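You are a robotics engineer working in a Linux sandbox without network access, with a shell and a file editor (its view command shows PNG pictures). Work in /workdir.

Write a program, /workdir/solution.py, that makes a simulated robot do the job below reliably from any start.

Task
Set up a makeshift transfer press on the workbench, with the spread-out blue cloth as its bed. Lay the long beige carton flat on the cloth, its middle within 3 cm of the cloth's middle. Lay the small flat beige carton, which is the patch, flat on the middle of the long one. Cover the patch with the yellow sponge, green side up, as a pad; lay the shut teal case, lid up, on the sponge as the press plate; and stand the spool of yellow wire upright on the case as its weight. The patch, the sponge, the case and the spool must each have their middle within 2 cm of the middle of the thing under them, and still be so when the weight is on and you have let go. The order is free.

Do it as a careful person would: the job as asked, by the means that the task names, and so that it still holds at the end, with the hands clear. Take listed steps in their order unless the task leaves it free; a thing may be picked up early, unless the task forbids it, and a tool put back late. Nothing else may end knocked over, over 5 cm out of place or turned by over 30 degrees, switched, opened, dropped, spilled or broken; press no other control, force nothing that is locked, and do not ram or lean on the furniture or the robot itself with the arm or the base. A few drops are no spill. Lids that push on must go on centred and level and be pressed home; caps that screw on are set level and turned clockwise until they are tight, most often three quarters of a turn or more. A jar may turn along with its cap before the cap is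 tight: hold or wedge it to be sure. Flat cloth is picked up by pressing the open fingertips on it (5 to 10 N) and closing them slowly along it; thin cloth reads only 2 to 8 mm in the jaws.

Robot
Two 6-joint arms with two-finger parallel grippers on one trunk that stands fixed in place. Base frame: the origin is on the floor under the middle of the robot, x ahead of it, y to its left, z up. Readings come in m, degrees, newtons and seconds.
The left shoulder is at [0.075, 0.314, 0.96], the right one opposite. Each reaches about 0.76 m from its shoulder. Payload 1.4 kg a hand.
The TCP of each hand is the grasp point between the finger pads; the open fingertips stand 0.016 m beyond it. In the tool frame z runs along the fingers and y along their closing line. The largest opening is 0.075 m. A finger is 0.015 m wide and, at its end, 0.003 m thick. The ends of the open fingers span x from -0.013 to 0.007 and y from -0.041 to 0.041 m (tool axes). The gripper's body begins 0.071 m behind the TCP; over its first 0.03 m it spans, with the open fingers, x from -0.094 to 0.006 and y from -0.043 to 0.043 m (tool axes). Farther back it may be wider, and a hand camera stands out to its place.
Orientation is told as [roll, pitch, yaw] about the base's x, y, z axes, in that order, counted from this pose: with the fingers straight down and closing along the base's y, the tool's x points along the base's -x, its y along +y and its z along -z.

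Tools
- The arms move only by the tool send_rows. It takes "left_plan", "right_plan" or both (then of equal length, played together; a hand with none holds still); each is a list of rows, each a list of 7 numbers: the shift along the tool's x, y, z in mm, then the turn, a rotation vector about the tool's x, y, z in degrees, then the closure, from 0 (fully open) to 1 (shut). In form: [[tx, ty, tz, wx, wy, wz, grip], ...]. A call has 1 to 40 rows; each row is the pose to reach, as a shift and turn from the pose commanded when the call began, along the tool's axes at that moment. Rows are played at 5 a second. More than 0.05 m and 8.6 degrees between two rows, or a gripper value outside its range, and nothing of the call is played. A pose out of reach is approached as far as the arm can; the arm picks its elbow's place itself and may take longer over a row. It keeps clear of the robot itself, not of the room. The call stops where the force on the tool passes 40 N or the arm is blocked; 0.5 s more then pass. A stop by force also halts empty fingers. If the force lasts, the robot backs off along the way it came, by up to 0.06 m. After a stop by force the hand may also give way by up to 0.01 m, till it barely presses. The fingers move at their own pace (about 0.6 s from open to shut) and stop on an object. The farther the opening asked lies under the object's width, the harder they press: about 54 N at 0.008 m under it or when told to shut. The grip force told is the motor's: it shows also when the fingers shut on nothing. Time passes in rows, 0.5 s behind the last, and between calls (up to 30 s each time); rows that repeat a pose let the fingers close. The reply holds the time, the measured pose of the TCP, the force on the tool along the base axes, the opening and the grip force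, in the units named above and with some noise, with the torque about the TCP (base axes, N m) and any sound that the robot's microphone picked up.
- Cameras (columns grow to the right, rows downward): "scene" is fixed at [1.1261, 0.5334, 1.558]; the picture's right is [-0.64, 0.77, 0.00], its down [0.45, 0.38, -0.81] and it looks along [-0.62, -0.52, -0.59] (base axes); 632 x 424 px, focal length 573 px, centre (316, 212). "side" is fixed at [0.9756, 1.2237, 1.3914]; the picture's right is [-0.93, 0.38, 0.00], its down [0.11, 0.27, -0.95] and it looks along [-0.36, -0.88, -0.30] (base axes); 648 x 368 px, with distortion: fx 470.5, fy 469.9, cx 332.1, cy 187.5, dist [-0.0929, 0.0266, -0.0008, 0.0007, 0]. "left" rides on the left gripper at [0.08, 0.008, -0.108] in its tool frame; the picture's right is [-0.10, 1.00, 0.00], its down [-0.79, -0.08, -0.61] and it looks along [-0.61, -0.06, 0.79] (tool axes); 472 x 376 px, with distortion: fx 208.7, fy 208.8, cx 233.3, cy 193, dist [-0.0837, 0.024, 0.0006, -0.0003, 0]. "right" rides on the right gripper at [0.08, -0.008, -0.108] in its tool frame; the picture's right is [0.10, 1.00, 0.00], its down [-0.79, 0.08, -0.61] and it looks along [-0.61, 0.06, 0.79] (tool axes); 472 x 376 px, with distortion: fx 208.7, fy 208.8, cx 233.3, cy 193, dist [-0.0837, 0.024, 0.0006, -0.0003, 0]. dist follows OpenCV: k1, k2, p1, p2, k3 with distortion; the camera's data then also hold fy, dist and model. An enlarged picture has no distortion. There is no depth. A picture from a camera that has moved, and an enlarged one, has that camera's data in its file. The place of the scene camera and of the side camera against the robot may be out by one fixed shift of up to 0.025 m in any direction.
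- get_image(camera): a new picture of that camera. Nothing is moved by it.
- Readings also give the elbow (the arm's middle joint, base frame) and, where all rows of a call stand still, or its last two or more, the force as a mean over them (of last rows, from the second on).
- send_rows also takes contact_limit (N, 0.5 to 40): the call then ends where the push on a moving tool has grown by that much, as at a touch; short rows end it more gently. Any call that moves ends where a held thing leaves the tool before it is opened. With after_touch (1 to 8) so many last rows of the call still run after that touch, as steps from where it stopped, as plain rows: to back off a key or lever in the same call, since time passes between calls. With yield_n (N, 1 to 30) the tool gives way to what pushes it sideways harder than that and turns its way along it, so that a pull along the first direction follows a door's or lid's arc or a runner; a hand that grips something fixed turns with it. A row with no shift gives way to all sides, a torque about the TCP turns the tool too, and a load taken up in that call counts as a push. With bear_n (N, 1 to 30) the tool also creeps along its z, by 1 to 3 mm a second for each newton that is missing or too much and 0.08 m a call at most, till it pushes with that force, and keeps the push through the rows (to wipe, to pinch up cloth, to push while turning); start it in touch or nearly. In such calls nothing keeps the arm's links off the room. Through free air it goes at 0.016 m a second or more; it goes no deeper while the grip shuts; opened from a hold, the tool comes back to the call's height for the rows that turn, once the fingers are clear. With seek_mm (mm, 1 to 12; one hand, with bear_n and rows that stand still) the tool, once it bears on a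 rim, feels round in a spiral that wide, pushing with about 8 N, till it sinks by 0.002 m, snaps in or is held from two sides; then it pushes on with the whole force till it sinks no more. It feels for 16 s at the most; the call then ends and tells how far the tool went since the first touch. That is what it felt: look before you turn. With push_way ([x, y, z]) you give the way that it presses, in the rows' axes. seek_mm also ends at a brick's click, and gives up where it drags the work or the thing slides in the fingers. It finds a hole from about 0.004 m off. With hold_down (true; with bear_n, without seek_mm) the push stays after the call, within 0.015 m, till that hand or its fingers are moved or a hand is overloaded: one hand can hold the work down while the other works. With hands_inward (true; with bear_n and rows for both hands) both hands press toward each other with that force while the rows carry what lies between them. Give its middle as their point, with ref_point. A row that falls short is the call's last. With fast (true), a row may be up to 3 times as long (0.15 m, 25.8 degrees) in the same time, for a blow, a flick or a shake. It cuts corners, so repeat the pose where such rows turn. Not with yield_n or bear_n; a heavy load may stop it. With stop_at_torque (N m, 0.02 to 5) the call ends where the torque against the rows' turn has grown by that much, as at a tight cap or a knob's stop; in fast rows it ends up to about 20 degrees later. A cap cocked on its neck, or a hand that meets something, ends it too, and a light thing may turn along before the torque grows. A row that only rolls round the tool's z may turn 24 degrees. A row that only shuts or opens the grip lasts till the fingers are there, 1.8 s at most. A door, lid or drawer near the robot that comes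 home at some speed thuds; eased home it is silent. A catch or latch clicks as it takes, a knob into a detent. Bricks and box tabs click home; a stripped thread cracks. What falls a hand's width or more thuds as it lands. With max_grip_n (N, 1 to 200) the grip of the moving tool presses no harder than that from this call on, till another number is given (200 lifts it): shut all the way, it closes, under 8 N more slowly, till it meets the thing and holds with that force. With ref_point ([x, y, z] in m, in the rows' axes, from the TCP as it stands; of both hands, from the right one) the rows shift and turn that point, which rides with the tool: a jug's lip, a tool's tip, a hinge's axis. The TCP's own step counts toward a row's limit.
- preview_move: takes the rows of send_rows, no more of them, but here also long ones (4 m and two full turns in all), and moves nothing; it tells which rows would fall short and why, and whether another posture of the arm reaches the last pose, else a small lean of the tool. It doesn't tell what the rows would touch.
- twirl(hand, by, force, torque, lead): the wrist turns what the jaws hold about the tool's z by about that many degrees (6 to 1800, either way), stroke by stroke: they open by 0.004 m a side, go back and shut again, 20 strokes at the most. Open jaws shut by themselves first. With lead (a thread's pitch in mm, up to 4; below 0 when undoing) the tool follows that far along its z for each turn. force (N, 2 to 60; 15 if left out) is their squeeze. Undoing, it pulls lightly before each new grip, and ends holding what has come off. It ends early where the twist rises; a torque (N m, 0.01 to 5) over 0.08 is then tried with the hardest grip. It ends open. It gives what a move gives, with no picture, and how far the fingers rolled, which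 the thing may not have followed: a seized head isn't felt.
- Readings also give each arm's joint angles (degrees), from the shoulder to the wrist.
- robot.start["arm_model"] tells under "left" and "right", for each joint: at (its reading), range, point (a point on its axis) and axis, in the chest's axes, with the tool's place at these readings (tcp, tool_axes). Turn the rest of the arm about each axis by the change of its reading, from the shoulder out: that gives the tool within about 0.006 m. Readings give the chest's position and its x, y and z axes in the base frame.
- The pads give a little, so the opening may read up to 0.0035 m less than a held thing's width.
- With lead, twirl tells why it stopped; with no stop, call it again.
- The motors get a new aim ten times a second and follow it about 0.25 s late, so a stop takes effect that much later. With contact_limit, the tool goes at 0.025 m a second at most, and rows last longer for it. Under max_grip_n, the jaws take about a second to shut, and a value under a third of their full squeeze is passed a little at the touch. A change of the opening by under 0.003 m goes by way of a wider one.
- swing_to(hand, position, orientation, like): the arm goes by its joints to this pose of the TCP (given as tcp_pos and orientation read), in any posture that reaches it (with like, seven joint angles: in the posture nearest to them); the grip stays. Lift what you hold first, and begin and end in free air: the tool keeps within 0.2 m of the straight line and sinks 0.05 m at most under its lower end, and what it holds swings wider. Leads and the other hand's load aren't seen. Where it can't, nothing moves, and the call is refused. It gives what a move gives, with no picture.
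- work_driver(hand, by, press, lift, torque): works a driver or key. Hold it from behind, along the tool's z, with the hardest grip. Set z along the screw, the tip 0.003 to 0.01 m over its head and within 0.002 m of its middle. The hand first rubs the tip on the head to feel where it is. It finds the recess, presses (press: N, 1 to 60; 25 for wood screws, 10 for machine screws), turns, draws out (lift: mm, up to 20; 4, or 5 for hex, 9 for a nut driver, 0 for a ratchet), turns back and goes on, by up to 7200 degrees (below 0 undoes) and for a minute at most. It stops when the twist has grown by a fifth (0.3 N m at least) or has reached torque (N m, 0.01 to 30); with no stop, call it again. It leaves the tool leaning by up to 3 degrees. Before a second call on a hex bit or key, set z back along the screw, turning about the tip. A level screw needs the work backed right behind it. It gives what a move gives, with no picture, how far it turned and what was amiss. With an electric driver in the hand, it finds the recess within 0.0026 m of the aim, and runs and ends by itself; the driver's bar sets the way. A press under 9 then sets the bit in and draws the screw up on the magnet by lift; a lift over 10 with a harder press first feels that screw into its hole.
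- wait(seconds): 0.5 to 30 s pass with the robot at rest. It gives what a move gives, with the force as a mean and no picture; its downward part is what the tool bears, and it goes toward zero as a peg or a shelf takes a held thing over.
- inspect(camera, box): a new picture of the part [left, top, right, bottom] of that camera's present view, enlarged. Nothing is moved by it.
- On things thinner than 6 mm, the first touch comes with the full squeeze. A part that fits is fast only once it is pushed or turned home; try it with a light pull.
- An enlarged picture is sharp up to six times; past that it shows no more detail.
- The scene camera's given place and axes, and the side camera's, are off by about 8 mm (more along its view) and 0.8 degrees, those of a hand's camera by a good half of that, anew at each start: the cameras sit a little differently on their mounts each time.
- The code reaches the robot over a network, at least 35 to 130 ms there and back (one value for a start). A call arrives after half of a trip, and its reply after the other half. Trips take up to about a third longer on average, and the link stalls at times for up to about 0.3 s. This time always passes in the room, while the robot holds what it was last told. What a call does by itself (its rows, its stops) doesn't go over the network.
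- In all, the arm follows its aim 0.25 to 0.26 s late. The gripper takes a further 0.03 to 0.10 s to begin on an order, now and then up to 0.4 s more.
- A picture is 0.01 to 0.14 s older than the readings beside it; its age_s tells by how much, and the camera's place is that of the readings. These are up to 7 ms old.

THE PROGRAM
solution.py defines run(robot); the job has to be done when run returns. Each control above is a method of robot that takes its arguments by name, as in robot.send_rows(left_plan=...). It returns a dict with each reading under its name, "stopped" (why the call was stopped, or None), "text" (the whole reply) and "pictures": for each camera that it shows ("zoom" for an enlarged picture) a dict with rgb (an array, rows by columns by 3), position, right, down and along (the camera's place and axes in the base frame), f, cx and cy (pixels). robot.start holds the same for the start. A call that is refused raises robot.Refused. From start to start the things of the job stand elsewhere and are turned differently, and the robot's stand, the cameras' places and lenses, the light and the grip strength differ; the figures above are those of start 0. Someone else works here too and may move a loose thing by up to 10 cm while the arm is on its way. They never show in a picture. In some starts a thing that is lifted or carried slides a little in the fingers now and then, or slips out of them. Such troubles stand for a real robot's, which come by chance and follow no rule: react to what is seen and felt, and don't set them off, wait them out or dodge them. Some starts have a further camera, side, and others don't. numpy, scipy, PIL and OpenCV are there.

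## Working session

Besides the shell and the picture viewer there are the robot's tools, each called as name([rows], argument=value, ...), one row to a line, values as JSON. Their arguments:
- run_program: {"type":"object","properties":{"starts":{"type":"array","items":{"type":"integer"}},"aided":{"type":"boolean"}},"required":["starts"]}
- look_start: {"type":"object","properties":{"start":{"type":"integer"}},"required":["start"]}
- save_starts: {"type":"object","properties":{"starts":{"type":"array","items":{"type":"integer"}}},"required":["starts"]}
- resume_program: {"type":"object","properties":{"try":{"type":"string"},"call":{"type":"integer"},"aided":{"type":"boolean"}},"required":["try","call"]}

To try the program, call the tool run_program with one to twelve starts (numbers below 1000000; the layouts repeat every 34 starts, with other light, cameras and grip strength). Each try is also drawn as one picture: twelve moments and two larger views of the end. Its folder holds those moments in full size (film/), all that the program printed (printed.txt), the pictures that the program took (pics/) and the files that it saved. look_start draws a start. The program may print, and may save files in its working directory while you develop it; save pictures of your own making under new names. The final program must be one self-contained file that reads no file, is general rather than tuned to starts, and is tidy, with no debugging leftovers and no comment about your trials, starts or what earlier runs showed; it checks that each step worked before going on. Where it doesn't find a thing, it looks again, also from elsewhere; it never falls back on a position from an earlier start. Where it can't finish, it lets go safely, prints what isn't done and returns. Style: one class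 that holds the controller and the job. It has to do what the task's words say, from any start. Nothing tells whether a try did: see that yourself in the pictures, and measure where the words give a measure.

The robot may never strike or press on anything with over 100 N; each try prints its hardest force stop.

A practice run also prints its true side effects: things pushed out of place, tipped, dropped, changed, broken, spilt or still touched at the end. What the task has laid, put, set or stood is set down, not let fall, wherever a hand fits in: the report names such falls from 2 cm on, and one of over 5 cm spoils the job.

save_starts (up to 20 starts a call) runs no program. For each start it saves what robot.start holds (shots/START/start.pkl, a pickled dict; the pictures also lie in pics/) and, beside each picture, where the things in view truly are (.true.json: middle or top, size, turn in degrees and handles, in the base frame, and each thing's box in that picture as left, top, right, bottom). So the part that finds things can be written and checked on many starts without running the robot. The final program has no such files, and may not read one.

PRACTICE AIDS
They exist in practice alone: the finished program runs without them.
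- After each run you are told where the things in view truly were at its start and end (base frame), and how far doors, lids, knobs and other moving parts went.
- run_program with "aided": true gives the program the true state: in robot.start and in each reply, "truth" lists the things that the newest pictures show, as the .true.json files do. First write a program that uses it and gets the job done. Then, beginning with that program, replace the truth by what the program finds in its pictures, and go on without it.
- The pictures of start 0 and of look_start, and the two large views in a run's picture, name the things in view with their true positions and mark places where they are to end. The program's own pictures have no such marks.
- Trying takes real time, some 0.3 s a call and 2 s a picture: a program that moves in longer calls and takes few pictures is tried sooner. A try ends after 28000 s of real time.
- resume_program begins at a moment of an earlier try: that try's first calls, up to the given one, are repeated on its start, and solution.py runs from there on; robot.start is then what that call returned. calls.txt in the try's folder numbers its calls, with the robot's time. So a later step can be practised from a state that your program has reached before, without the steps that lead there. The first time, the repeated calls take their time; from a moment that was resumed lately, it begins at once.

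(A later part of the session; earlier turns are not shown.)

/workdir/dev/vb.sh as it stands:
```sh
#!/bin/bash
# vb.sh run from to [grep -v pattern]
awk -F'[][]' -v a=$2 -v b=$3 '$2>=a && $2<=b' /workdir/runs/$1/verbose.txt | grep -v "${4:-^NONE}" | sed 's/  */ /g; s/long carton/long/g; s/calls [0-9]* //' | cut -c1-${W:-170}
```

```bash
cd /workdir/dev; cat src/f_look.py
```

```text
    # ------------------------------------------------------------------ finding things

    def next_layer(self):
        """The layer that belongs on the pile's top, in a tuple that is empty if there is none."""
        return LAYERS[LAYERS.index(self.pile[-1]) + 1:][:1] if self.pile else ()

    def resting_height(self, spot):
        return CLOTH_TOP if self.cloth is not None and self.depth(self.cloth, spot) > 0 else BENCH

    def hand_parts(self, hand):
        """The parts of a hand that hide things from its camera, with their poses in the tool's frame."""
        fingers = [(FINGERS[side], frame([0, side * self.gap(hand) / 2, 0])) for side in FINGERS]
        return [(GRIPPER_BODY, frame()), *fingers]

    def screens(self, skip=(), hand=None):
        """The parts that may hide things: other things, and the hand that looks, with its load."""
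        parts = [(part, place) for name, place in self.places.items() if name not in skip for part in PARTS[name]]
        if hand:
            tool = self.tool(hand)
            parts += [(part, tool @ pose) for part, pose in self.hand_parts(hand)]
            if hand in self.held and self.held[hand][0] not in skip:
                name, held = self.held[hand]
                parts += [(part, tool @ held) for part in PARTS[name]]
        return parts

    @staticmethod
    def outlines(mask):
        """The outlines of a mask's regions, the largest first."""
        found = cv2.findContours(mask, cv2.RETR_EXTERNAL, cv2.CHAIN_APPROX_NONE)[0]
        return sorted(found, key=cv2.contourArea, reverse=True)

    def find_cloth(self, view):
        """Note the cloth's outline and middle, if enough of it shows."""
        mask = cv2.morphologyEx((view.likeness["blue"] > 0.5).astype(np.uint8), cv2.MORPH_OPEN, np.ones((3, 3)))
        rims = [self.unproject(view, rim[:, 0], CLOTH_TOP)[:, :2] for rim in self.outlines(mask)[:4] if len(rim) > 40]
        if rims:
            rim = np.vstack([rim for rim in rims if np.linalg.norm(rim.mean(0) - rims[0].mean(0)) < 0.25])
            outline = cv2.convexHull(rim.astype(np.float32))
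            centre, sides, _ = cv2.minAreaRect(outline)
            if 0.28 < min(sides) and max(sides) < 0.40:
                self.cloth, self.middle = outline, np.array(centre)

    def find_wall(self, view):
        """Note the bench's longest edge that has the whole robot on its inner side: the wall stands behind it."""
        top = np.maximum(view.likeness["wood"] * ramp(view.tint[..., 2], -1.1, -0.7), view.likeness["blue"]) > 0.5
        top = cv2.morphologyEx(top.astype(np.uint8), cv2.MORPH_CLOSE, np.ones((3, 3)))
        top = cv2.morphologyEx(top, cv2.MORPH_OPEN, np.ones((7, 7)))
        longest = 10
        for outline in self.outlines(top)[:1]:
            pixels = outline[np.all((outline > 2) & (outline < np.array(top.shape[::-1]) - 3), 2)]
            rim = self.unproject(view, pixels, BENCH) * [1, 1, 0]
            rim = rim[np.linalg.norm(rim, axis=1) < 1.3]
            for outward, along, _ in np.swapaxes(turn("z", np.arange(0, 360, 0.5)), 1, 2):
                offset = np.percentile(rim @ outward, 97)
                edge = rim[abs(rim @ outward - offset) < 0.006]
                length = len(np.unique(np.round(edge @ along, 2)))
                if length > longest and max(base @ outward for base in ARM_BASE.values()) + 0.05 < offset < 0.9:
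                    longest, self.wall = length, (edge, outward, along)
        if longest > 10:
            edge, outward, along = self.wall
            slope, offset = np.polyfit(edge @ along, edge @ outward, 1)
            self.wall = np.r_[outward - slope * along, offset + WALL_GAP]

    def best_match(self, view, name, pose, span, rise, screens):
        """The pose near the given one, at any heading, in which the thing's colours match best."""
        shifts, best = lattice(span, span, rise), (-1, pose)
        for yaw in range(0, 180, {SPOOL: 180, LONG: 6}.get(name, 15)):
            turned = nudge(pose, 0, np.radians(yaw) * UP)
            scores = self.match(view, {name: turned}, screens, shifts)
            if scores.max() > best[0]:
                best = scores.max(), nudge(turned, shifts[scores.argmax()])
        return best

    def likely_places(self, view, name):
        """Poses at which the bench, seen from above, shows the thing's top, its flank, and bare ground around."""
        length, width, height = SIZE[name]
        grid = np.mgrid[0.15:1.05:0.004, -0.9:0.9:0.004, BENCH + height:1].squeeze().transpose(1, 2, 0)
        pixels = self.project(view, grid)[0]
        top, flank, wood, cloth = (self.sample(view.likeness[colour], pixels)
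                                   for colour in (PARTS[name][-1].colour, PARTS[name][0].colour, "wood", "blue"))
        around = (1 - top) * (0.3 + 0.7 * np.max([flank, wood, cloth], 0))
        offsets = np.mgrid[-0.1:0.101:0.004, -0.1:0.101:0.004].transpose(1, 2, 0)
        yaws, scores = np.arange(0, 180, 10), []
        for yaw in yaws:
            beyond = np.max(abs(offsets @ turn("z", yaw)[:2, :2]) - [length / 2, width / 2], -1)
            inside, ring = (mask / mask.sum() for mask in (beyond < -0.002, (beyond > 0.002) & (beyond < 0.016)))
            scores.append(cv2.filter2D(top, -1, inside) * cv2.filter2D(around, -1, ring)
                          * (0.4 + 0.6 * ramp(cv2.filter2D(flank, -1, ring), 0, 0.1)))
        best = np.max(scores, 0)
        peaks = np.argwhere((best == cv2.dilate(best, np.ones((15, 15)))) & (best > 0.08))
        for row, column in sorted(peaks, key=lambda peak: -best[tuple(peak)])[:4]:
            spot = grid[row, column]
            yaw = yaws[np.argmax([score[row, column] for score in scores])]
            yield frame([*spot[:2], self.resting_height(spot)], turn("z", yaw))

    def search(self, view, name, screens):
        """Look for a thing all over a picture, and on the pile if it comes next.  Gives what might be it:
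        scores (0 to 1) and poses."""
        guesses = []
        for pose in self.likely_places(view, name):
            guesses += [pose, self.best_match(view, name, pose, 0.012, 0, screens)[1]]
        if name in self.next_layer():
            guesses.append(self.best_match(view, name, frame(self.goal_of(name)), 0.032, 0, screens)[1])
        return [self.confirm(view, name, guess, screens) for guess in guesses]

    def locate(self, view, names, hand=None):
        """Note where a picture shows these loose things.  No two things can be at the same place."""
        screens, finds = self.screens(set(LAYERS) - set(self.pile), hand), []
        settled = {name: place for name, place in self.places.items() if name not in names}

        def apart(name, place):
            return not any(self.overlap(name, place, *entry) for entry in settled.items())

        for name in names:
            options = [self.confirm(view, name, self.places[name], screens)] if name in self.places else []
            if not options or options[0][0] < 0.6:
                options = [option for option in options + self.search(view, name, screens) if apart(name, option[1])]
                if hand is None and max((score for score, _ in options), default=0) < 0.6:
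                    options = self.confirm_closely(name, options, screens)
            finds += [(score, name, place) for score, place in options if score > 0.38]
        for _, name, place in sorted(finds, key=lambda find: -find[0]):
            if name not in settled and apart(name, place):
                self.places[name] = settled[name] = place
                bedded = name == LONG and not self.pile and np.linalg.norm(place[:2, 3] - self.middle) < 0.018
                if bedded or place[2, 3] > CLOTH_TOP + 0.008:
                    self.pile.append(name)

    def overlap(self, name, place, other, pose):
        """Whether two things lie at one level, with the middle of either in the other."""
        gaps = (self.distance(place, np.array([[0, 0, SIZE[name][2] / 2, 0]]), other, pose),
                self.distance(pose, np.array([[0, 0, SIZE[other][2] / 2, 0]]), name, place))
        return abs(place[2, 3] - pose[2, 3]) < 0.009 and min(gaps) < 0.004

    def confirm_closely(self, name, options, screens):
        """Judge the best few doubtful finds anew, each in an enlarged scene picture."""
        judged = []
        for score, place in sorted(options, key=lambda option: -option[0]):
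            known = any(self.overlap(name, place, name, pose) for _, pose in judged)
            if score > 0.12 and len(judged) < 3 and not known:
                view = self.scene_view(self.corners(name, place))
                guesses = place, self.best_match(view, name, place, 0.012, 0, screens)[1]
                outcomes = [self.confirm(view, name, guess, screens) for guess in guesses]
                judged.append(max(outcomes, key=lambda outcome: outcome[0]))
        return judged

    def confirm(self, view, name, pose, screens):
        """Fit a lying thing in a picture whose camera may be nearer or farther than thought.  Gives a score
        (0 to 1) and the thing's pose."""
        moved, found = self.fit(view, {name: pose}, {name: [0.04, 0.04, 0.03, 0, 0, 0.3]}, [0] * 6, UP, screens, 0.008)
        ray = moved[name][:3, 3] + SIZE[name][2] / 2 * UP - view.pose[:3, 3]
        rise = pose[2, 3] - moved[name][2, 3]
        score = found[name] * self.match(view, moved, screens)[0] * ramp(abs(rise), 0.09, 0.05)
        return score, nudge(moved[name], ray * rise / ray[2])

    def still_there(self, name):
        """Whether the scene camera sees a thing at its place."""
        place = self.places[name]
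        score, pose = self.confirm(self.scene_view(self.corners(name, place)), name, place, self.screens([name]))
        return score > 0.25 and np.linalg.norm((pose - place)[:2, 3]) < 0.012

    def scene_view(self, around=None):
        """A picture from the scene camera: whole, or enlarged about some points."""
        if around is None:
            picture = self.robot.get_image(camera="scene")["pictures"]["scene"]
        else:
            whole = self.wholes["scene"]
            whole.pose = whole.pose if self.scene_pose is None else self.scene_pose
            picture = self.robot.inspect(camera="scene", box=self.box_about(whole, around, 12))["pictures"]["zoom"]
        view = self.view_of("scene", picture)
        view.pose = view.pose if self.scene_pose is None else self.scene_pose
        return view

    def box_about(self, view, points, margin):
        """The part of a picture, of the picture's own shape, that holds the points."""
        size = np.array(view.rgb.shape[1::-1])
        pixels = np.clip(self.project(view, points)[0], 0, size)
        half = size * np.clip(np.max((np.ptp(pixels, axis=0) + 2 * margin) / size), 0.2, 1) / 2
        centre = np.clip((pixels.min(0) + pixels.max(0)) / 2, half, size - half)
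        return [int(edge) for edge in (*(centre - half), *(centre + half))]

    def survey(self):
        """Look over the bench with the scene camera: the cloth, the pile, and the loose things."""
        view = self.scene_view()
        self.find_cloth(view)
        # A layer that has slipped from the hand may lie on the pile and hide its top.
        self.locate(view, [name for name in self.next_layer() if name not in self.places])
        self.check_pile(view)
        self.locate(view, [name for name in LAYERS if name not in self.pile and self.misses[name] < 2])
        if self.scene_pose is None:
            spreads = {name: [0.05, 0.05, 0, 0, 0, 0.2] for name in self.places}
            for _ in range(2):
                self.places.update(self.fit(view, self.places, spreads, [0, 0, 0.02, 0.012, 0.012, 0],
                                            view.pose[:3, 3], reach=0.004)[0])
            self.scene_pose = view.pose
            self.find_cloth(view)
            self.find_wall(view)

    def check_pile(self, whole):
        """Measure the pile in an enlarged scene picture.  Top layers that are not there are struck from it."""
        while self.pile:
            poses, shifts = self.as_stacked(self.pile), lattice(0.12, 0.12, 0)
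            shift = shifts[self.match(whole, poses, (), shifts).argmax()]
            poses = {name: nudge(pose, shift) for name, pose in poses.items()}
            view = self.scene_view(np.vstack([self.corners(name, pose) for name, pose in poses.items()]))
            terms = [0.01, 0.01, 0, 0, 0, 0.03], poses[LONG][:3, 3], ()
            best = self.seek_top(view, self.judge(view, view.pose, poses, *terms), self.pile, 0.06, *terms)
            if best.found[self.pile[-1]] > 0.45:
                for name, pose in best.poses.items():
                    self.places[name] = self.scene_pose @ np.linalg.inv(best.camera) @ pose
                return
            del self.places[self.pile.pop()]

    def judge(self, view, camera, poses, camera_spread, pivot, screens):
        """Fit one lying thing, or the layers of the pile, from a guess of the camera's pose.  Gives the
        outcome and its score (0 to 2)."""
        *lower, top = poses
        spreads = {name: [0.0015, 0.0015, 0.001, 0.015, 0.015, 0.03] for name in lower}
        spreads[top] = [0.004, 0.004, 0.001, 0.03, 0.03, 0.1] if lower else [0, 0, 0, 0, 0, 0.2]
        spreads[next(iter(poses))][2:5] = 0, 0, 0
        view.pose = camera
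        moved, found = self.fit(view, poses, spreads, camera_spread, pivot, screens)
        shown = np.mean([found[name] for name in poses if name != PATCH or name == top])
        return SimpleNamespace(camera=view.pose, poses=moved, found=found,
                               score=shown + self.match(view, moved, screens)[0])

    def seek_top(self, view, best, layers, margin, camera_spread, pivot, screens):
        """Try whether a pile of these layers, with the top one wherever it matches best, fits the picture
        better by a margin than the outcome so far."""
        if len(layers) == 1:
            return best
        view.pose, poses, top = best.camera, self.as_stacked(layers, best.poses), layers[-1]
        under = [(part, poses[name]) for name in layers[:-1] for part in PARTS[name]]
        poses[top] = self.best_match(view, top, poses[top], 0.024, 0, [*screens, *under])[1]
        other = self.judge(view, best.camera, poses, camera_spread, pivot, screens)
        return other if other.score > best.score + margin else best

    def as_stacked(self, names, places=None):
        """The poses of the pile's layers if each lies level on the one under it."""
        places, heights = places or self.places, CLOTH_TOP + np.cumsum([0, *(SIZE[name][2] for name in names)])
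        return {name: frame([*places[name][:2, 3], height], turn("z", heading(places[name][:3, 0])))
                for name, height in zip(names, heights)}

    def look_around(self):
        """Look for what is missing from elsewhere: with the hands' cameras, and past the moved arms."""
        for hand, veer in product(HANDS, (0, -30, 30)):
            missing = [name for name in LAYERS if name not in self.places]
            if not missing and self.cloth is not None:
                break
            self.park(*set(HANDS) - {hand})
            toward = heading(np.r_[self.middle, 0] - ARM_BASE[hand])
            self.travel(hand, self.off_wall(hand, self.radial_pose(hand, toward + veer, 0.34, 1.06, 22), 0.06))
            self.find_cloth(self.scene_view())
            self.locate(self.hand_view(hand), missing, hand)
            self.locate(self.scene_view(), [name for name in missing
                                            if name not in self.places and self.misses[name] < 2])

    def hand_view(self, hand, around=None, margin=0):
        """A picture from a hand's camera, whole or enlarged about some points, with the camera's true pose as
        far as it is known."""
        self.settle(hand)
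        whole = self.wholes[hand]
        mount = nudge(self.mounts[hand], self.mount_errors.get(hand, 0))
        whole.pose = self.tool(hand) @ mount
        if around is None:
            picture = self.robot.get_image(camera=hand)["pictures"][hand]
        else:
            picture = self.robot.inspect(camera=hand, box=self.box_about(whole, around, margin))["pictures"]["zoom"]
        view = self.view_of(hand, picture)
        view.read, view.mount = view.pose @ np.linalg.inv(self.mounts[hand]), mount
        view.pose = self.as_true(hand, view.read) @ mount
        return view

    def calibrate(self, hand):
        """Learn how the hand's camera really sits, from where it sees the fingertips.  What lies behind them
        may mislead, so two views have to agree."""
        for other in self.anchored - {hand}:
            self.errors[hand] = self.errors[other][0], np.eye(3)
        toward, findings = np.r_[self.middle, 0] - ARM_BASE[hand], []
        tips = np.array([TIP * [1, side, 1] for side in (-1, 1)])
        self.set_grip(hand, 0.0)
        for veer, draw_in in product((0, 12, -12), (0.1, 0.17)):
            radius = min(np.hypot(*toward[:2]), 0.56) - draw_in
            self.travel(hand, self.radial_pose(hand, heading(toward) + veer, radius, self.free_height(), 24))
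            view = self.hand_view(hand, carry(self.tool(hand), tips), 50)
            view.pose = view.mount
            pixels = [self.fingertip(view, pixel) for pixel in self.project(view, tips)[0]]
            if all(pixel is not None for pixel in pixels):
                rays = unit(np.c_[(pixels - view.centre) / view.focal, [1, 1]]) @ view.mount[:3, :3].T
                across = [np.eye(3) - np.outer(ray, ray) for ray in rays]
                error = np.linalg.solve(sum(across), across[0] @ tips[0] + across[1] @ tips[1]) - view.mount[:3, 3]
                for earlier in findings:
                    if np.linalg.norm(error - earlier) < 0.002:
                        self.mount_errors[hand] = (error + earlier) / 2
                        return
                findings.append(error)
        self.mount_errors[hand] = min(findings, key=np.linalg.norm, default=np.zeros(3))

    @staticmethod
    def fingertip(view, pixel):
        """The topmost point of the dark finger near a pixel, or None if what lies behind it is too dark."""
        half = int(0.1 * view.focal)
        corner = np.maximum(pixel.astype(int) - half, 0)
        light = view.rgb[corner[1]:corner[1] + 2 * half, corner[0]:corner[0] + 2 * half].max(2)
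        light = cv2.resize(cv2.GaussianBlur(light, (0, 0), 0.5), None, fx=3, fy=3)
        behind, finger = np.percentile(light[:half], 20), np.percentile(light[-half:], 8)
        labels = cv2.connectedComponents((light < (behind + finger) / 2).astype(np.uint8))[1]
        if behind < 1.6 * finger or not labels[-1].any():
            return None
        rows, columns = np.nonzero(labels == np.bincount(labels[-1][labels[-1] > 0]).argmax())
        top = columns[rows < rows.min() + 9]
        if min(rows.min(), top.min(), light.shape[1] - 1 - top.max()) == 0:
            return None
        return corner + np.array([top.mean() + 0.5, rows.min()]) / 3 - 0.5

    def corners(self, name, pose):
        return carry(pose, slab(*SIZE[name][:2], [(0, 0), (SIZE[name][2], 0)]))

    def look(self, hand, names, doubt):
        """Look at a thing, or at the layers of the stack, and at what the hand holds.  `doubt` tells how far
        (m) they may be from where they are thought to be.  Tells whether they were seen."""
        around = [self.corners(name, self.places[name]) for name in names]
        if hand in self.held:
            around.append(self.corners(self.held[hand][0], self.tool(hand) @ self.held[hand][1]))
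        view = self.hand_view(hand, np.vstack(around), 15 + 1200 * doubt)
        if hand in self.held:
            self.see_held(hand, view)
        return bool(names) and self.see_lying(hand, view, names, doubt)

    def see_lying(self, hand, view, names, doubt):
        """Fit a lying thing or the pile in a hand's picture, and learn from that where the hand truly is.  Tells
        whether all is there."""
        start, screens, rise = view.pose, self.screens(names, hand), np.clip(doubt / 2, 0.009, 0.028)
        if len(names) == 1:
            poses = {names[0]: self.places[names[0]]}
            pose = self.best_match(view, names[0], poses[names[0]], doubt, rise, screens)[1]
            shift = pose[:3, 3] - poses[names[0]][:3, 3]
            guess = shift, {names[0]: nudge(pose, -shift)}
        else:
            poses, shifts = self.as_stacked(names), lattice(doubt, doubt, rise, step=0.003)
            guess = shifts[np.argmax(self.match(view, poses, screens, shifts) - np.linalg.norm(shifts, axis=1))], poses
        best = None
        for shift, poses in ((np.zeros(3), poses), guess):
            camera = nudge(start, -shift)
            terms = ([0.01, 0.01, 0.01, 0.03, 0.03, 0.002], (camera @ np.linalg.inv(view.mount))[:3, 3],
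                     self.screens(names) + [(part, nudge(pose, -shift)) for part, pose in self.screens(LAYERS, hand)])
            outcome = self.judge(view, camera, poses, *terms)
            if best is None or outcome.score > best.score + 0.05:
                best, best_terms = outcome, terms
        if hand not in self.held:
            best = self.seek_top(view, best, names, 0.1, *best_terms)
            if PATCH in names[:-1]:  # it cannot be seen under the sponge, but its height can
                best = self.seek_top(view, best, [name for name in names if name != PATCH], 0.2, *best_terms)
        if max(best.found.values()) < 0.5:
            return False
        tool = best.camera @ np.linalg.inv(view.mount)
        self.errors[hand] = tool[:3, 3] - view.read[:3, 3], view.read[:3, :3].T @ tool[:3, :3]
        self.anchored.add(hand)
        self.places.update({name: pose for name, pose in best.poses.items() if best.found[name] > 0.35})
        if len(best.poses) < len(names):
            self.pile.remove(PATCH)
            del self.places[PATCH]
            raise Setback("the patch has slid out from under the sponge")
        return best.found[names[-1]] > 0.35

    def see_held(self, hand, view):
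        """Fit the thing in the hand, which may have slid between the pads; the case may also have tipped."""
        name, held = self.held[hand]
        view, screens = SimpleNamespace(**vars(view) | {"pose": view.mount}), self.hand_parts(hand)
        shifts, guesses, outcomes = lattice(0.028, 0, 0.028), [held], []
        for tip in (0, -7, 7, -14, 14) if name == CASE else (0,):
            tipped = nudge(held, 0, np.radians([0, tip, 0]), PAD)
            scores = self.match(view, {name: tipped}, screens, shifts) - 4 * np.linalg.norm(shifts, axis=1)
            guesses.append(nudge(tipped, shifts[scores.argmax()]))
        spreads = {name: [0.004, 0.001, 0.004, 0, 0.015 * (name == CASE), 0]}
        for guess in guesses:
            moved, found = self.fit(view, {name: guess}, spreads, [0] * 6, UP, screens)
            _, _, tipping, sliding = np.linalg.norm(moved[name] - held, axis=0)
            doubt = 0.8 * tipping + min(10 * sliding, 0.22) + 100 * abs(moved[name][1, 3])
            outcomes.append((found[name] + self.match(view, moved, screens)[0], doubt, moved[name]))
        score, _, pose = max(outcomes, key=lambda outcome: outcome[0] - outcome[1])
        if score > 0.85:
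            self.held[hand] = name, pose
```

```bash
cd /workdir/dev; cat src/g_job.py; cat hooks.py
```

```text
    # ------------------------------------------------------------------ handling things

    def goal_of(self, name):
        """Where the middle of a layer's underside belongs.  All that the patch bears goes over its middle."""
        below = [layer for layer in self.pile if LAYERS.index(layer) < LAYERS.index(name)]
        if not below:
            return np.r_[self.middle, CLOTH_TOP]
        return np.r_[self.places[below[:2][-1]][:2, 3], self.places[below[-1]][2, 3] + SIZE[below[-1]][2]]

    def free_spot(self, hand):
        """A place on the cloth, clear of the pile and of other things, where the hand can set its load down."""
        name, held = self.held[hand]
        radius = np.hypot(*SIZE[name][:2]) / 2
        spots = np.r_[self.middle, CLOTH_TOP] + lattice(0.18, 0.18, 0, step=0.02)
        spots = spots[self.depth(self.cloth, spots) > 0.6 * radius + 0.008]
        gaps = [self.distance(frame(spots), np.array([[0, 0, 0, radius]]), *entry) for entry in self.places.items()]
        off_middle = np.linalg.norm(spots[:, :2] - self.middle, axis=1)
        gap = np.min([np.full(len(spots), 0.05) if name == LONG else off_middle - 0.06 - radius, *gaps], 0)
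        costs = 4 * ramp(gap, 0.05, 0) + 500 * np.maximum(-gap, 0) + 5 * off_middle
        costs += [min(self.settings(hand, name, held[None], spot, self.places)[1][0], 30) for spot in spots]
        return spots[costs.argmin()]

    def approach(self, name, goal, plan):
        """Bring the hand over a thing, looking twice on the way down.  Gives the plan as it then stands."""
        hand = plan.hand
        if hand not in self.mount_errors:
            self.calibrate(hand)
        self.set_grip(hand, float(plan.sliding), 10)
        doubt = 0.028 if hand in self.anchored else 0.056
        self.travel(hand, self.off_wall(hand, self.stand_off(hand, plan.pose, 0.08), 0.8 * doubt))
        for doubt in (doubt, 0.012):
            error = self.errors[hand]
            seen = self.look(hand, list(self.pile) if name in self.pile else [name], doubt)
            if seen and not self.misses[name] and np.linalg.norm((self.errors[hand][0] - error[0])[:2]) > 0.015:
                seen = self.still_there(name)  # either the hand is that far off, or the thing has been moved
            if not seen:
                self.errors[hand] = error
                self.misses[name] += 1
                self.anchored.discard(hand)
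                if name not in self.pile:
                    del self.places[name]
                raise Setback(f"the {name} is not where it was")
            plan = self.plan(name, goal, [hand], plan.sliding, plan.pose)
            if plan is None or plan.blockers:
                raise Setback(f"the {name} lies otherwise than thought")
            if doubt > 0.012:
                above = self.places[name][2, 3] + SIZE[name][2] + 0.03 - plan.pose[2, 3]
                self.glide(hand, self.stand_off(hand, plan.pose, above), 0.004)
        return plan

    def pick(self, name, goal, plan):
        """Take a thing and lift it."""
        hand, pose = plan.hand, self.approach(name, goal, plan).pose
        extent = abs(pose[:3, 1] @ self.places[name][:3, :3]) @ SIZE[name]
        self.set_grip(hand, max(0.0, round(1 - (extent + 0.025) / OPENING, 1)))  # no wider than it takes
        self.glide(hand, pose, 0.0025, step=0.006)
        lying = np.linalg.inv(self.tool(hand)) @ self.places[name]
        held = self.clamped(name, lying)
        self.set_grip(hand, 1.0, GRASPS[name][4])
        width, askew = np.linalg.norm(held[1, :2] * SIZE[name][:2]), np.linalg.norm(held[1, :2] - lying[1, :2])
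        if not -0.006 - 0.016 * (name == SPONGE) < self.gap(hand) - width < 0.005 + 0.015 * askew:
            self.misses[name] += 1
            self.fumbles.append(pose)
            raise Setback(f"the fingers did not get a good hold of the {name}")
        self.held[hand], self.misses[name] = (name, held), 0
        del self.places[name]
        if name in self.pile:
            self.pile.remove(name)
        self.rise(hand, 0.035)

    def slide(self, name, plan):
        """Press the shut fingers lightly on a thing and draw it along; harder, if it has not followed before."""
        start = self.places[name][:3, 3]
        stuck = sum(np.linalg.norm(start - earlier) < 0.012 for earlier in self.strokes)
        if stuck > 3:
            raise Impasse(f"the {name} cannot be brought within reach")
        plan = self.approach(name, None, plan)
        self.glide(plan.hand, self.within_reach(plan.hand, nudge(plan.pose, 0.003 * UP)), 0.0025, step=0.006)
        rows = np.arange(29)
        shares, presses = np.interp(rows, (4, 24), (0, 1)), np.interp(rows, (0, 4, 24, 28), (0, 1, 1, 0))
        self.strokes.append(start)
        self.follow(plan.hand, nudge(plan.pose, shares[:, None] * plan.stroke), SLIDING_PRESS * 1.4 ** stuck * presses)
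        self.places[name] = nudge(self.places[name], plan.stroke)
        self.rise(plan.hand, 0.05)
        self.park(plan.hand)
        self.set_grip(plan.hand, 0.0)

    def put(self, hand, stacking):
        """Set the held thing down, on the pile or else aside on the cloth, and look at how it lies."""
        name = self.held[hand][0]
        under = list(self.pile) if stacking else []
        spot = None if stacking else self.free_spot(hand)

        def over(height):
            goal = self.goal_of(name) if stacking else spot
            poses, cost = self.settings(hand, name, self.held[hand][1][None], goal, self.places)
            if stacking and np.isinf(cost[0]):
                raise Setback(f"the {name} cannot be set on the pile as it is held")
            return self.within_reach(hand, nudge(poses[0], height * UP))

        pose = over(0.035)
        if under:
            beside = pose[:3, 1] * np.sign(pose[:3, 1] @ (self.tool(hand) - pose)[:3, 3])
            back = 0.75 * (pose[2, 3] - BENCH) * ramp(-pose[2, 2], 0.8, 0.5)  # to have all of the pile in sight
            pose = nudge(pose, 0.075 * beside - back * pose[:3, 2] * [1, 1, 0])
        self.travel(hand, self.within_reach(hand, pose))
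        if not self.look(hand, under, 0.028 if hand in self.anchored else 0.056) and under:
            self.anchored.discard(hand)
            raise Setback("the pile is not as it was")
        if under:
            self.travel(hand, over(0.03))
        for _ in range(3):
            self.glide(hand, over(0.014), 0.004, step=0.008)
            self.look(hand, under, 0.012)
            if np.linalg.norm((over(0.014) - self.tool(hand))[:3, 3]) < 0.009:
                break
        self.glide(hand, over(0.008), 0.002, step=0.004)
        # Pressed on the patch, the squeezed sponge would shoot it away.
        self.glide(hand, over(0.004 if name == SPONGE else -0.002), step=0.004)
        place = self.tool(hand) @ self.held.pop(hand)[1]
        self.places[name] = frame([*place[:2, 3], (self.goal_of(name) if stacking else spot)[2]],
                                  turn("z", heading(place[:3, 0])))
        if stacking:
            self.pile.append(name)
            self.placings[name] += 1
        self.set_grip(hand, 0.0)
        self.glide(hand, self.stand_off(hand, self.tool(hand), 0.06))
        self.look(hand, under + [name], 0.009)

    def move(self, name, stacking, waiting=()):
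        """Put a thing on the pile, or aside; or first do what has to be done for that."""
        goal = self.goal_of(name) if stacking else None
        plan = self.plan(name, goal) or self.plan(name, None, sliding=True)
        if plan is None:
            raise Impasse(f"the {name} is out of reach")
        blockers = [other for other in plan.blockers if other not in waiting]
        if blockers:
            self.move(blockers[0], False, (*waiting, name))
        elif plan.sliding:
            self.slide(name, plan)
        else:
            self.pick(name, goal, plan)
            self.put(plan.hand, stacking)

    # ------------------------------------------------------------------ the job

    def sound_layers(self):
        """How many layers of the pile, from below, lie flat, centred and in their order.  The top one is held
        to a closer measure, which keeps the pile in balance, as long as trying again may help."""
        middle = self.middle
        for count, name in enumerate(self.pile):
            place, allowed = self.places[name], 0.027 if name == LONG else 0.017
            if name == self.pile[-1] and self.placings[name] < 3:
                middle, allowed = self.goal_of(name)[:2], 0.018 if name == LONG else 0.008
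            if name != LAYERS[count] or np.linalg.norm(place[:2, 3] - middle) > allowed or place[2, 2] < 0.99:
                return count
            middle = place[:2, 3]
        return len(self.pile)

    def advance(self):
        """Look at how things stand and do the next step.  Tells whether the press is complete."""
        for hand in HANDS:
            self.park(hand)
        self.survey()
        if self.cloth is None or len(self.places) < len(LAYERS):
            self.look_around()
        if self.cloth is None:
            raise Impasse("the cloth was not found")
        sound = self.sound_layers()
        if sound == len(LAYERS):
            return True
        name = LAYERS[sound]
        if self.pile[sound:] not in ([], [name]):
            self.move(self.pile[-1], False)
            return False
        if name not in self.places:
            raise Impasse(f"the {name} was not found")
        bed = np.array([[0, 0, 0, 0.09 if name == LONG else 0]])
        on_bed = [other for other, place in self.places.items() if other != name and other not in self.pile
                  and self.distance(frame(self.goal_of(LONG)), bed, other, place) < 0]
        self.move(on_bed[0] if on_bed else name, stacking=not on_bed)
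        return False

    def free_hand(self, hand):
        """Set aside what the hand still holds, or open it and lift it off the work."""
        if hand not in self.aims:
            self.wake(hand)
        if hand in self.held:
            self.rise(hand, 0.02)
            self.put(hand, False)
        elif self.grips[hand] or self.clearance(hand, self.tool(hand)) < 0.02:
            self.set_grip(hand, 0.0)
            self.rise(hand, 0.06)

    def wake(self, hand):
        """Draw the hand clear of the trunk, then lift and tilt it so that its camera sees the bench."""
        self.take_aim(hand)
        start = self.tool(hand)
        radius = np.linalg.norm(start[:2, 3] - ARM_BASE[hand][:2])
        if radius < 0.23:
            start = nudge(start, (radius - 0.27) * self.inward(hand, start))
            self.glide(hand, start)
        lifted = frame([*start[:2, 3], max(start[2, 3], 1.02)], turn("y", -30) @ FINGERS_DOWN)
        self.glide(hand, self.off_wall(hand, lifted, 0.06), step=0.025)

    def let_go(self, hand):
        """Lower a load that could not be set aside onto whatever is under it, and open the hand."""
        if hand in self.held:
            self.glide(hand, nudge(self.tool(hand), -self.clearance(hand, self.tool(hand)) * UP), step=0.006)
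            del self.held[hand]
            self.free_hand(hand)

    def build(self):
        """Go on step by step until the press stands."""
        setbacks = Counter()
        self.find_wall(self.wholes["scene"])
        self.find_cloth(self.wholes["scene"])
        for _ in range(40):
            try:
                for hand in HANDS:
                    self.free_hand(hand)
                if self.advance():
                    return
            except (Setback, self.robot.Refused) as setback:
                print(f"Looking again: {setback}")
                setbacks[str(setback)] += 1
                if setbacks[str(setback)] > 5:
                    raise Impasse(f"time and again {setback}") from setback
        raise Impasse("it took too many steps")

    def work(self):
        try:
            self.build()
            print("The press is set up.")
        except Impasse as impasse:
            for step, hand in product((self.free_hand, self.let_go, self.park), HANDS):
                with suppress(Setback, self.robot.Refused):
                    step(hand)
            print(f"Not done, since {impasse}. Not in place: {', '.join(LAYERS[self.sound_layers():])}.")


def run(robot):
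    TransferPress(robot).work()


# ======================= dev hooks =======================
import pickle, copy, time, traceback
np.set_printoptions(precision=1, suppress=True, linewidth=220)
_V = open("verbose.txt", "w"); _LOG = []; _N = [0]; _T0 = time.time()
def _v(*a): print(f"[{_N[0]}]", *a, file=_V, flush=True)
_TN = {LONG: 'test leads carton', PATCH: 'bits carton', SPONGE: 'sponge', CASE: 'teal bit case', SPOOL: 'small yellow wire spool'}
class _Spy:
    def __init__(s, robot): s._r = robot; s.start = robot.start; s.Refused = robot.Refused; s.truth = {}; s.pic = None
    def __getattr__(s, n):
        def call(**k):
            _N[0] += 1
            r = getattr(s._r, n)(**k)
            if r.get('pictures'):
                s.pic = r['pictures']
                for t in r.get('truth') or []: s.truth[t['name']] = t
            if r.get('stopped') or 'short' in r.get('text', '') or 'sound' in r.get('text', ''):
                _v('   !!', n, r.get('stopped'), [l for l in r['text'].split('\n') if not l.startswith(('left_', 'right_', 'chest'))])
            return r
        return call
def _state(p): return copy.deepcopy({k: v for k, v in p.__dict__.items() if k not in ('robot', 'wholes', 'readings')} | {'readings': {k: v for k, v in p.readings.items() if k not in ('pictures', 'truth', 'arm_model')}})
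def _ps(T): return f"{T[:3,3]*1000} y{heading(T[:3,0]):.0f} t{np.degrees(np.arccos(np.clip(abs(T[2,2]),0,1))):.1f}"
def _tr(p, n):
    t = p.robot.truth.get(_TN[n]); return '' if t is None else f"TRUE {np.array(t['centre'])*1000} y{t.get('yaw',0)+90:.0f} t{t.get('tilt')}"
def _wrap(name, after, before=None):
    f = getattr(TransferPress, name, None)
    if f is None: return
    def g(p, *a, **k):
        b = before(p, *a, **k) if before else None
        try: r = f(p, *a, **k)
        except Exception as e: _v(name, 'RAISED', repr(e)); raise
        if after: after(p, r, b, *a, **k)
        return r
    setattr(TransferPress, name, g)
def _err(p, h): return f"err {p.errors[h][0]*1000} {Rotation.from_matrix(p.errors[h][1]).as_rotvec(degrees=True)}"
_F = {}
def _fit(p, r, b, *a, **k): _F.update({n: round(float(x), 2) for n, x in r[1].items()})
_wrap('fit', _fit)
def _look(p, r, b, h, names, *a, **k):
    _LOG.append(('look', _N[0], b, (h, names, *a), p.robot.pic, copy.deepcopy(p.robot.truth), _state(p)))
    _v('look', h, r, _err(p, h), {n: _F.get(n) for n in names}); _F2 = dict(_F); _F.clear()
    for n in names:
        if n in p.places: _v('      ', n, _ps(p.places[n]), _tr(p, n))
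    if h in p.held: n, T = p.held[h]; _v('       held', n, _F2.get(n), T[:3, 3] * 1000, _ps(p.tool(h) @ T), _tr(p, n))
_wrap('look', _look, lambda p, *a, **k: _state(p))
def _survey(p, r, b, *a, **k):
    _LOG.append(('survey', _N[0], b, a, p.robot.pic, copy.deepcopy(p.robot.truth), _state(p)))
    _v('survey', None if p.middle is None else p.middle * 1000, p.robot.truth.get('microfibre cloth', {}).get('centre'), p.pile)
    for n in p.places: _v('      ', n, _ps(p.places[n]), _tr(p, n))
_wrap('survey', _survey, lambda p, *a, **k: _state(p))
def _mv(tag): return lambda p, r, b, h, goal, *a, **k: _v(tag, h, _ps(goal), 'miss', (p.tool(h) - goal)[:3, 3] * 1000, f'calls {_N[0]-b} slack {p.slack(h, goal)*1000:.0f} F', p.readings[h + '_contact_force'], 'gap', p.gap(h))
_wrap('glide', _mv('glide'), lambda *a, **k: _N[0]); _wrap('travel', _mv('travel'), lambda *a, **k: _N[0])
_wrap('set_grip', lambda p, r, b, h, *a, **k: _v('grip', h, a, p.gap(h), p.readings[h + '_grip_force']))
_wrap('calibrate', lambda p, r, b, h: (_v('calib', h, p.mount_errors[h] * 1000, p.casts), _LOG.append(('calib', _N[0], None, (h,), p.robot.pic, None, _state(p)))))
for _n in ('pick', 'put', 'slide', 'look_around', 'move'):
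    _wrap(_n, None, lambda p, *a, _n=_n, **k: _v('==', _n, [x for x in a if isinstance(x, (str, bool))], 'clock', p.readings['clock'], f'real {time.time()-_T0:.0f}'))
def run(robot):
    try: TransferPress(_Spy(robot)).work()
    except Exception: traceback.print_exc(file=_V); print(traceback.format_exc()[-400:])
    finally: pickle.dump((robot.start, _LOG), open('log.pkl', 'wb')); _v(f'real {time.time()-_T0:.0f}')
_wrap('still_there', lambda p, r, b, n: _v('still_there', n, r, _F.get(n)))
```

```bash
cd /workdir/dev; grep -n '!!\|RAISED\|==' ../runs/047_start316/verbose.txt | cut -c1-260 | head -40; cat ../runs/047_start316/printed.txt
```

```text
11:[10] == move ['long carton'] clock 10.1 real 13
12:[10] == slide ['long carton'] clock 10.1 real 13
23:[24] slide RAISED Setback('the long carton lies otherwise than thought')
24:[24] move RAISED Setback('the long carton lies otherwise than thought')
34:[31] == move ['long carton'] clock 51.3 real 51
35:[31] == move ['patch', False] clock 51.3 real 51
36:[31] == pick ['patch'] clock 51.3 real 51
49:[45] == put ['left', False] clock 75.1 real 68
69:[60] == move ['long carton'] clock 102.7 real 100
70:[60] == slide ['long carton'] clock 102.7 real 100
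89:[75] == move ['long carton'] clock 139.4 real 133
90:[75] == pick ['long carton'] clock 139.4 real 133
103:[89] == put ['left', True] clock 162.8 real 154
104:[90]    !! send_rows stopped in row 3 (left hand): the force on the tool passed its limit at 40 N (the readings are from after the stop); the commanded pose is now the measured one ['clock: 164.0', "left joints allow a turn about the tool's z of: [120.0, -
105:[91] travel RAISED Setback('the left arm was stopped')
106:[91] put RAISED Setback('the left arm was stopped')
107:[91] move RAISED Setback('the left arm was stopped')
109:[92] == put ['left', False] clock 166.0 real 158
129:[106] == move ['long carton'] clock 191.1 real 184
130:[106] == pick ['long carton'] clock 191.1 real 184
142:[115] == put ['left', True] clock 209.4 real 205
162:[130] == move ['patch'] clock 229.3 real 228
163:[130] == pick ['patch'] clock 229.3 real 228
181:[151] == put ['right', True] clock 259.3 real 256
205:[171] == move ['sponge'] clock 287.8 real 282
206:[171] == pick ['sponge'] clock 287.8 real 282
218:[180] == put ['right', True] clock 303.0 real 301
245:[198] == move ['case'] clock 329.9 real 350
246:[198] == pick ['case'] clock 329.9 real 350
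258:[207] == put ['left', True] clock 346.0 real 361
288:[226] == move ['spool'] clock 376.2 real 399
289:[226] == slide ['spool'] clock 376.2 real 399
307:[240] == move ['spool'] clock 411.6 real 424
308:[240] == pick ['spool'] clock 411.6 real 424
320:[252] == put ['right', True] clock 434.8 real 448
Looking again: the long carton lies otherwise than thought
Looking again: the left arm was stopped
The press is set up.
```

```bash
cd /workdir/dev; grep -n '!!\|RAISED\|==\|still_there' ../runs/047_start321/verbose.txt | cut -c1-200 | head -20; cat ../runs/047_start321/printed.txt
```

```text
12:[8] == move ['long carton'] clock 12.8 real 14
13:[8] == pick ['long carton'] clock 12.8 real 14
25:[24] pick RAISED Setback('the long carton is not where it was')
26:[24] move RAISED Setback('the long carton is not where it was')
36:[29] == move ['long carton'] clock 57.9 real 53
37:[29] == pick ['long carton'] clock 57.9 real 53
49:[46] == put ['left', True] clock 97.5 real 87
69:[62] == move ['patch'] clock 122.7 real 118
70:[62] == pick ['patch'] clock 122.7 real 118
82:[74] == put ['left', True] clock 144.0 real 133
106:[93] == move ['sponge'] clock 174.5 real 162
107:[93] == pick ['sponge'] clock 174.5 real 162
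125:[114] == put ['right', True] clock 208.4 real 195
152:[131] == move ['case'] clock 235.4 real 245
153:[131] == pick ['case'] clock 235.4 real 246
165:[140] == put ['left', True] clock 252.2 real 258
195:[157] == move ['spool'] clock 277.9 real 290
196:[157] == pick ['spool'] clock 277.9 real 290
208:[170] == put ['right', True] clock 300.6 real 304
Looking again: the long carton is not where it was
The press is set up.
```

```bash
cd /workdir/dev; W=260 ./vb.sh 047_start316 75 107; grep '!! send_rows' ../runs/047_start316/verbose.txt | cut -c200-900; sed -n 88,94p ../runs/047_start316/calls.txt | cut -c1-200
```

```text
[75] survey [549.7 -53.3] [0.574, -0.069, 0.903] []
[75] case [549.6 171.5 900. ] y-0 t0.0 TRUE [576. 155. 908.] y180 t0
[75] spool [ 795.2 -212.5 900. ] y48 t0.0 TRUE [ 820. -225. 920.] y-84 t0
[75] sponge [ 489.4 -307.1 900. ] y-0 t0.0 TRUE [ 515. -321. 916.] y90 tNone
[75] long [735.6 206.8 900. ] y-2 t0.0 TRUE [760. 190. 908.] y178 t0
[75] patch [418.2 -46.3 906. ] y138 t0.0 TRUE [445. -63. 911.] y138 t0
[75] == move ['long'] clock 139.4 real 133
[75] == pick ['long'] clock 139.4 real 133
[75] grip left (0.0, 10) 0.0749 0.1
[76] travel left [670.1 215.5 998.8] y168 t49.0 miss [ -1.4 0.3 -14.1] slack 11 F [1.2, -0.4, -0.1] gap 0.0749
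[78] look left True err [-29.1 22.5 -20.4] [0.9 5.9 3.4] {'long': 0.82}
[78] long [735.6 206.8 900. ] y-4 t0.0 TRUE [760. 190. 908.] y178 t0
[79] still_there long True 0.94
[81] glide left [679.5 212.1 946. ] y171 t49.0 miss [ 1.9 -0.8 0.3] slack 15 F [-9.3, 0.9, -2.3] gap 0.0749
[83] look left True err [-27.3 21.3 -21.2] [1.5 5.5 2.6] {'long': 0.87}
[83] long [735.6 206.8 900. ] y-3 t0.0 TRUE [760. 190. 908.] y178 t0
[83] grip left (0.0,) 0.0749 0.0
[87] glide left [689.7 210.3 918.8] y167 t49.0 miss [-1.2 0.1 -3.8] slack 15 F [7.5, -0.7, 4.3] gap 0.0749
[88] grip left (1.0, 30) 0.0495 28.6
[89] glide left [688. 210.1 950.2] y167 t48.3 miss [ 0.5 -0.2 7. ] slack 2 F [-12.9, 2.2, -2.6] gap 0.0495
[89] == put ['left', True] clock 162.8 real 154
[90] !! send_rows stopped in row 3 (left hand): the force on the tool passed its limit at 40 N (the readings are from after the stop); the commanded pose is now the measured one ['clock: 164.0', "left joints allow a turn about the tool's z of: [120.0, -120.0]"
[91] travel RAISED Setback('the left arm was stopped')
[91] put RAISED Setback('the left arm was stopped')
[91] move RAISED Setback('the left arm was stopped')
[92] glide left [672.4 212. 941.4] y167 t44.2 miss [-3.6 0.6 -5.3] slack 4 F [-9.6, 1.4, -4.5] gap 0.0492
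[92] == put ['left', False] clock 166.0 real 158
[93] travel left [550.4 -27. 955.9] y146 t48.5 miss [ 2.5 -2.7 3.5] slack 39 F [9.8, -6.3, 1.5] gap 0.0492
[95] look left False err [-27.3 21.3 -21.2] [1.5 5.5 2.6] {}
[95] held long 0.63 [-18.6 -1.2 50.4] [594.3 -58.4 940.3] y-33 t0.3 TRUE [627. -64. 955.] y150 t5
[96] glide left [548.7 -24.5 939.4] y146 t48.5 miss [ 0.8 -0.1 0.5] slack 48 F [7.1, -5.6, 0.5] gap 0.0492
[98] look left False err [-27.3 21.3 -21.2] [1.5 5.5 2.6] {}
[98] held long 0.61 [-18.8 -1.3 50.7] [590.8 -53.7 920.7] y-34 t0.3 TRUE [622. -61. 936.] y150 t5
[99] glide left [548.5 -24.1 933.5] y146 t48.5 miss [-1. -0.7 1.5] slack 51 F [-1.2, 0.7, -1.9] gap 0.0492
[100] glide left [548.5 -24.1 923.5] y146 t48.5 miss [1.3 0.8 7.1] slack 54 F [4.8, -4.4, 1.2] gap 0.0492
[101] grip left (0.0,) 0.075 0.1
[102] glide left [532.9 -12.5 991.8] y146 t50.2 miss [ 1.5 -1.2 3.8] slack 50 F [2.7, -1.1, -1.3] gap 0.075
[104] look left True err [-27.2 19.7 -20.1] [1.5 5.4 2.6] {'long': 1.0}
[104] long [591.3 -52.5 906. ] y-32 t0.0 TRUE [623. -61. 913.] y150 t0
[105] travel left [ 310. 300.7 1080. ] y-180 t28.0 miss [-1.6 1.2 1.7] slack 35 F [1.7, -1.0, 0.2] gap 0.075
[106] survey [549.7 -53.3] [0.574, -0.069, 0.903] []
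[106] case [549.6 171.4 900. ] y-0 t0.0 TRUE [576. 155. 908.] y180 t0
[106] spool [ 795.2 -212.5 900. ] y48 t0.0 TRUE [ 820. -225. 920.] y-84 t0
[106] sponge [ 489.5 -307.1 900. ] y-1 t0.0 TRUE [ 515. -321. 916.] y90 tNone
[106] patch [418.2 -46.3 906. ] y138 t0.0 TRUE [445. -63. 911.] y138 t0
[106] long [597.7 -45.8 906. ] y-31 t0.0 TRUE [623. -61. 913.] y150 t0
[106] == move ['long'] clock 191.1 real 184
[106] == pick ['long'] clock 191.1 real 184
[106] grip left (0.0, 10) 0.075 0.0
[107] travel left [ 553.4 -19.7 1006.3] y149 t49.0 miss [-1. -1.7 2.4] slack 20 F [-6.4, 4.4, -3.5] gap 0.075
left joints allow a turn about the tool's z of: [120.0, -120.0]", 'stops so far: 1, the hardest at 40 N', 'stopped in row 3 (left hand): the force on the tool passed its limit at 40 N (the readings are from after the stop); the commanded pose is now the measured one']
88 161.2 s send_rows
89 162.8 s send_rows
90 164.0 s send_rows
91 164.8 s swing_to
92 166.0 s send_rows
93 172.8 s send_rows
94 174.1 s wait
```

```bash
cd /workdir/dev; W=200 ./vb.sh 047_start321 0 40; cat show.py
```

```text
[2] glide left [329.4 318.5 873.7] y159 t39.1 miss [-1.6 0.1 -2.3] slack 2 F [-3.6, -1.1, 0.4] gap 0.075
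[3] glide left [ 329.4 318.5 1020. ] y180 t30.0 miss [0.9 0.6 1.6] slack 62 F [-2.7, -0.8, -4.2] gap 0.075
[5] glide right [ 306.6 -302.7 1020. ] y180 t30.0 miss [-1.2 -0.6 -0.3] slack 58 F [0.3, 0.3, -2.1] gap 0.0749
[6] travel left [ 309.6 313.9 1080. ] y-177 t28.0 miss [-0.4 -0.6 -1.4] slack 29 F [-2.2, 1.4, -4.3] gap 0.075
[7] travel right [ 310. -302. 1080.] y180 t28.0 miss [ 1. -0.8 -1.2] slack 29 F [-2.7, 0.5, -4.2] gap 0.0749
[8] survey [500.4 -64.8] [0.524, -0.069, 0.903] []
[8] case [471.3 159.8 900. ] y-0 t0.0 TRUE [497. 155. 908.] y180 t0
[8] spool [ 625.2 -391.6 900. ] y49 t0.0 TRUE [ 647. -394. 920.] y67 t0
[8] long [783.2 195.2 900. ] y0 t0.0 TRUE [806. 189. 908.] y180 t0
[8] sponge [ 422.8 -382.1 900. ] y0 t0.0 TRUE [ 445. -384. 916.] y90 tNone
[8] patch [544.7 192.8 900. ] y12 t0.0 TRUE [570. 187. 906.] y13 t0
[8] == move ['long'] clock 12.8 real 14
[8] == pick ['long'] clock 12.8 real 14
[8] grip left (0.0,) 0.075 0.0
[9] travel left [ 414.3 6.6 1000. ] y140 t24.0 miss [0.4 0.8 4.3] slack 43 F [-5.2, 5.2, -2.4] gap 0.075
[12] travel left [ 360.4 51.2 1000. ] y140 t24.0 miss [ 0.7 0.4 -3.4] slack 58 F [4.1, -4.0, 2.3] gap 0.075
[14] calib left [-3.8 1.3 8.4] {'scene': array([ 0.2, -0.3, 4.9]), 'right': array([ 0.2, -0.3, 5.1]), 'left': array([ 0.2, -0.3, 5.1])}
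[14] grip left (0.0, 10) 0.075 0.0
[15] travel left [695.8 201.7 998.4] y170 t52.0 miss [-0.5 -1.7 1. ] slack 4 F [-13.1, 2.8, -4.6] gap 0.075
[18] look left True err [-10.5 -2.1 -22. ] [-0.6 0.7 0.8] {'long': 0.84}
[18] long [783.2 195.2 900. ] y-1 t0.0 TRUE [806. 189. 908.] y180 t0
[22] glide left [715.9 197.8 946. ] y174 t56.0 miss [-2.2 0.1 -7.2] slack 7 F [1.4, -0.8, -1.5] gap 0.075
[24] look left False err [-10.5 -2.1 -22. ] [-0.6 0.7 0.8] {'long': 0.3}
[24] long [783.2 195.2 900. ] y-1 t0.0 TRUE [739. 163. 908.] y183 t0
[24] pick RAISED Setback('the long is not where it was')
[24] move RAISED Setback('the long is not where it was')
[24] grip left (0.0,) 0.075 0.1
[27] glide left [694.1 201.1 999. ] y174 t55.3 miss [-0.8 -0.5 7.1] slack 3 F [7.7, -2.0, 2.3] gap 0.075
[28] travel left [ 309.6 313.9 1080. ] y-177 t28.0 miss [-0.2 -0.4 1. ] slack 22 F [1.5, -0.8, 2.1] gap 0.075
[29] survey [500.4 -64.8] [0.524, -0.069, 0.903] []
[29] case [471.3 159.9 900. ] y0 t0.0 TRUE [497. 155. 908.] y180 t0
[29] spool [ 625.4 -391.5 900. ] y50 t0.0 TRUE [ 647. -394. 920.] y67 t0
[29] sponge [ 423.1 -381.9 900. ] y1 t0.0 TRUE [ 445. -384. 916.] y90 tNone
[29] patch [544.7 192.7 900. ] y12 t0.0 TRUE [570. 187. 906.] y13 t0
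[29] long [716. 168.5 900. ] y3 t0.0 TRUE [739. 163. 908.] y183 t0
[29] == move ['long'] clock 57.9 real 53
[29] == pick ['long'] clock 57.9 real 53
[29] grip left (0.0, 10) 0.075 0.1
[30] travel left [646.2 162.6 998.8] y-172 t49.0 miss [ -2. 1. -12.4] slack 3 F [-4.8, 2.2, -3.9] gap 0.075
[33] look left True err [-26.9 10. -10.2] [-0.7 2. 0.9] {'long': 0.91}
[33] long [716. 168.5 900. ] y3 t0.0 TRUE [739. 163. 908.] y183 t0
[37] glide left [665.8 165.6 946. ] y-172 t49.0 miss [ -0.3 -0.5 -12.4] slack 3 F [2.6, -0.8, 0.9] gap 0.075
[39] look left True err [-28.3 8. -10.1] [-0.9 2.1 1.2] {'long': 0.96}
[39] long [716. 168.5 900. ] y3 t0.0 TRUE [739. 163. 908.] y183 t0
[39] grip left (0.0,) 0.075 0.1
# show.py run call... : overlays as logged
from tv import *
start,log=load(sys.argv[1]); ims=[]
for kind,n,b,args,pic,truth,a in log:
    if str(n) not in sys.argv[2:]: continue
    p=revive(start,a,pic)
    if kind=='survey':
        v=p.view_of('scene',list(pic.values())[0]); v.pose=p.scene_pose if p.scene_pose is not None else v.pose; im=draw(p,v,p.places,z=1)
    else:
        h=args[0]; v=p.hand_view(h,np.zeros((1,3)),0); poses={k:p.places[k] for k in (args[1] if kind=='look' else []) if k in p.places}
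        if h in p.held: poses[p.held[h][0]]=p.tool(h)@p.held[h][1]
        im=draw(p,v,poses,p.screens(LAYERS,h),z=1)
    cv2.putText(im,str(n),(4,16),0,.5,(255,255,0)); ims.append(im)
sheet(ims,min(3,len(ims)))
```

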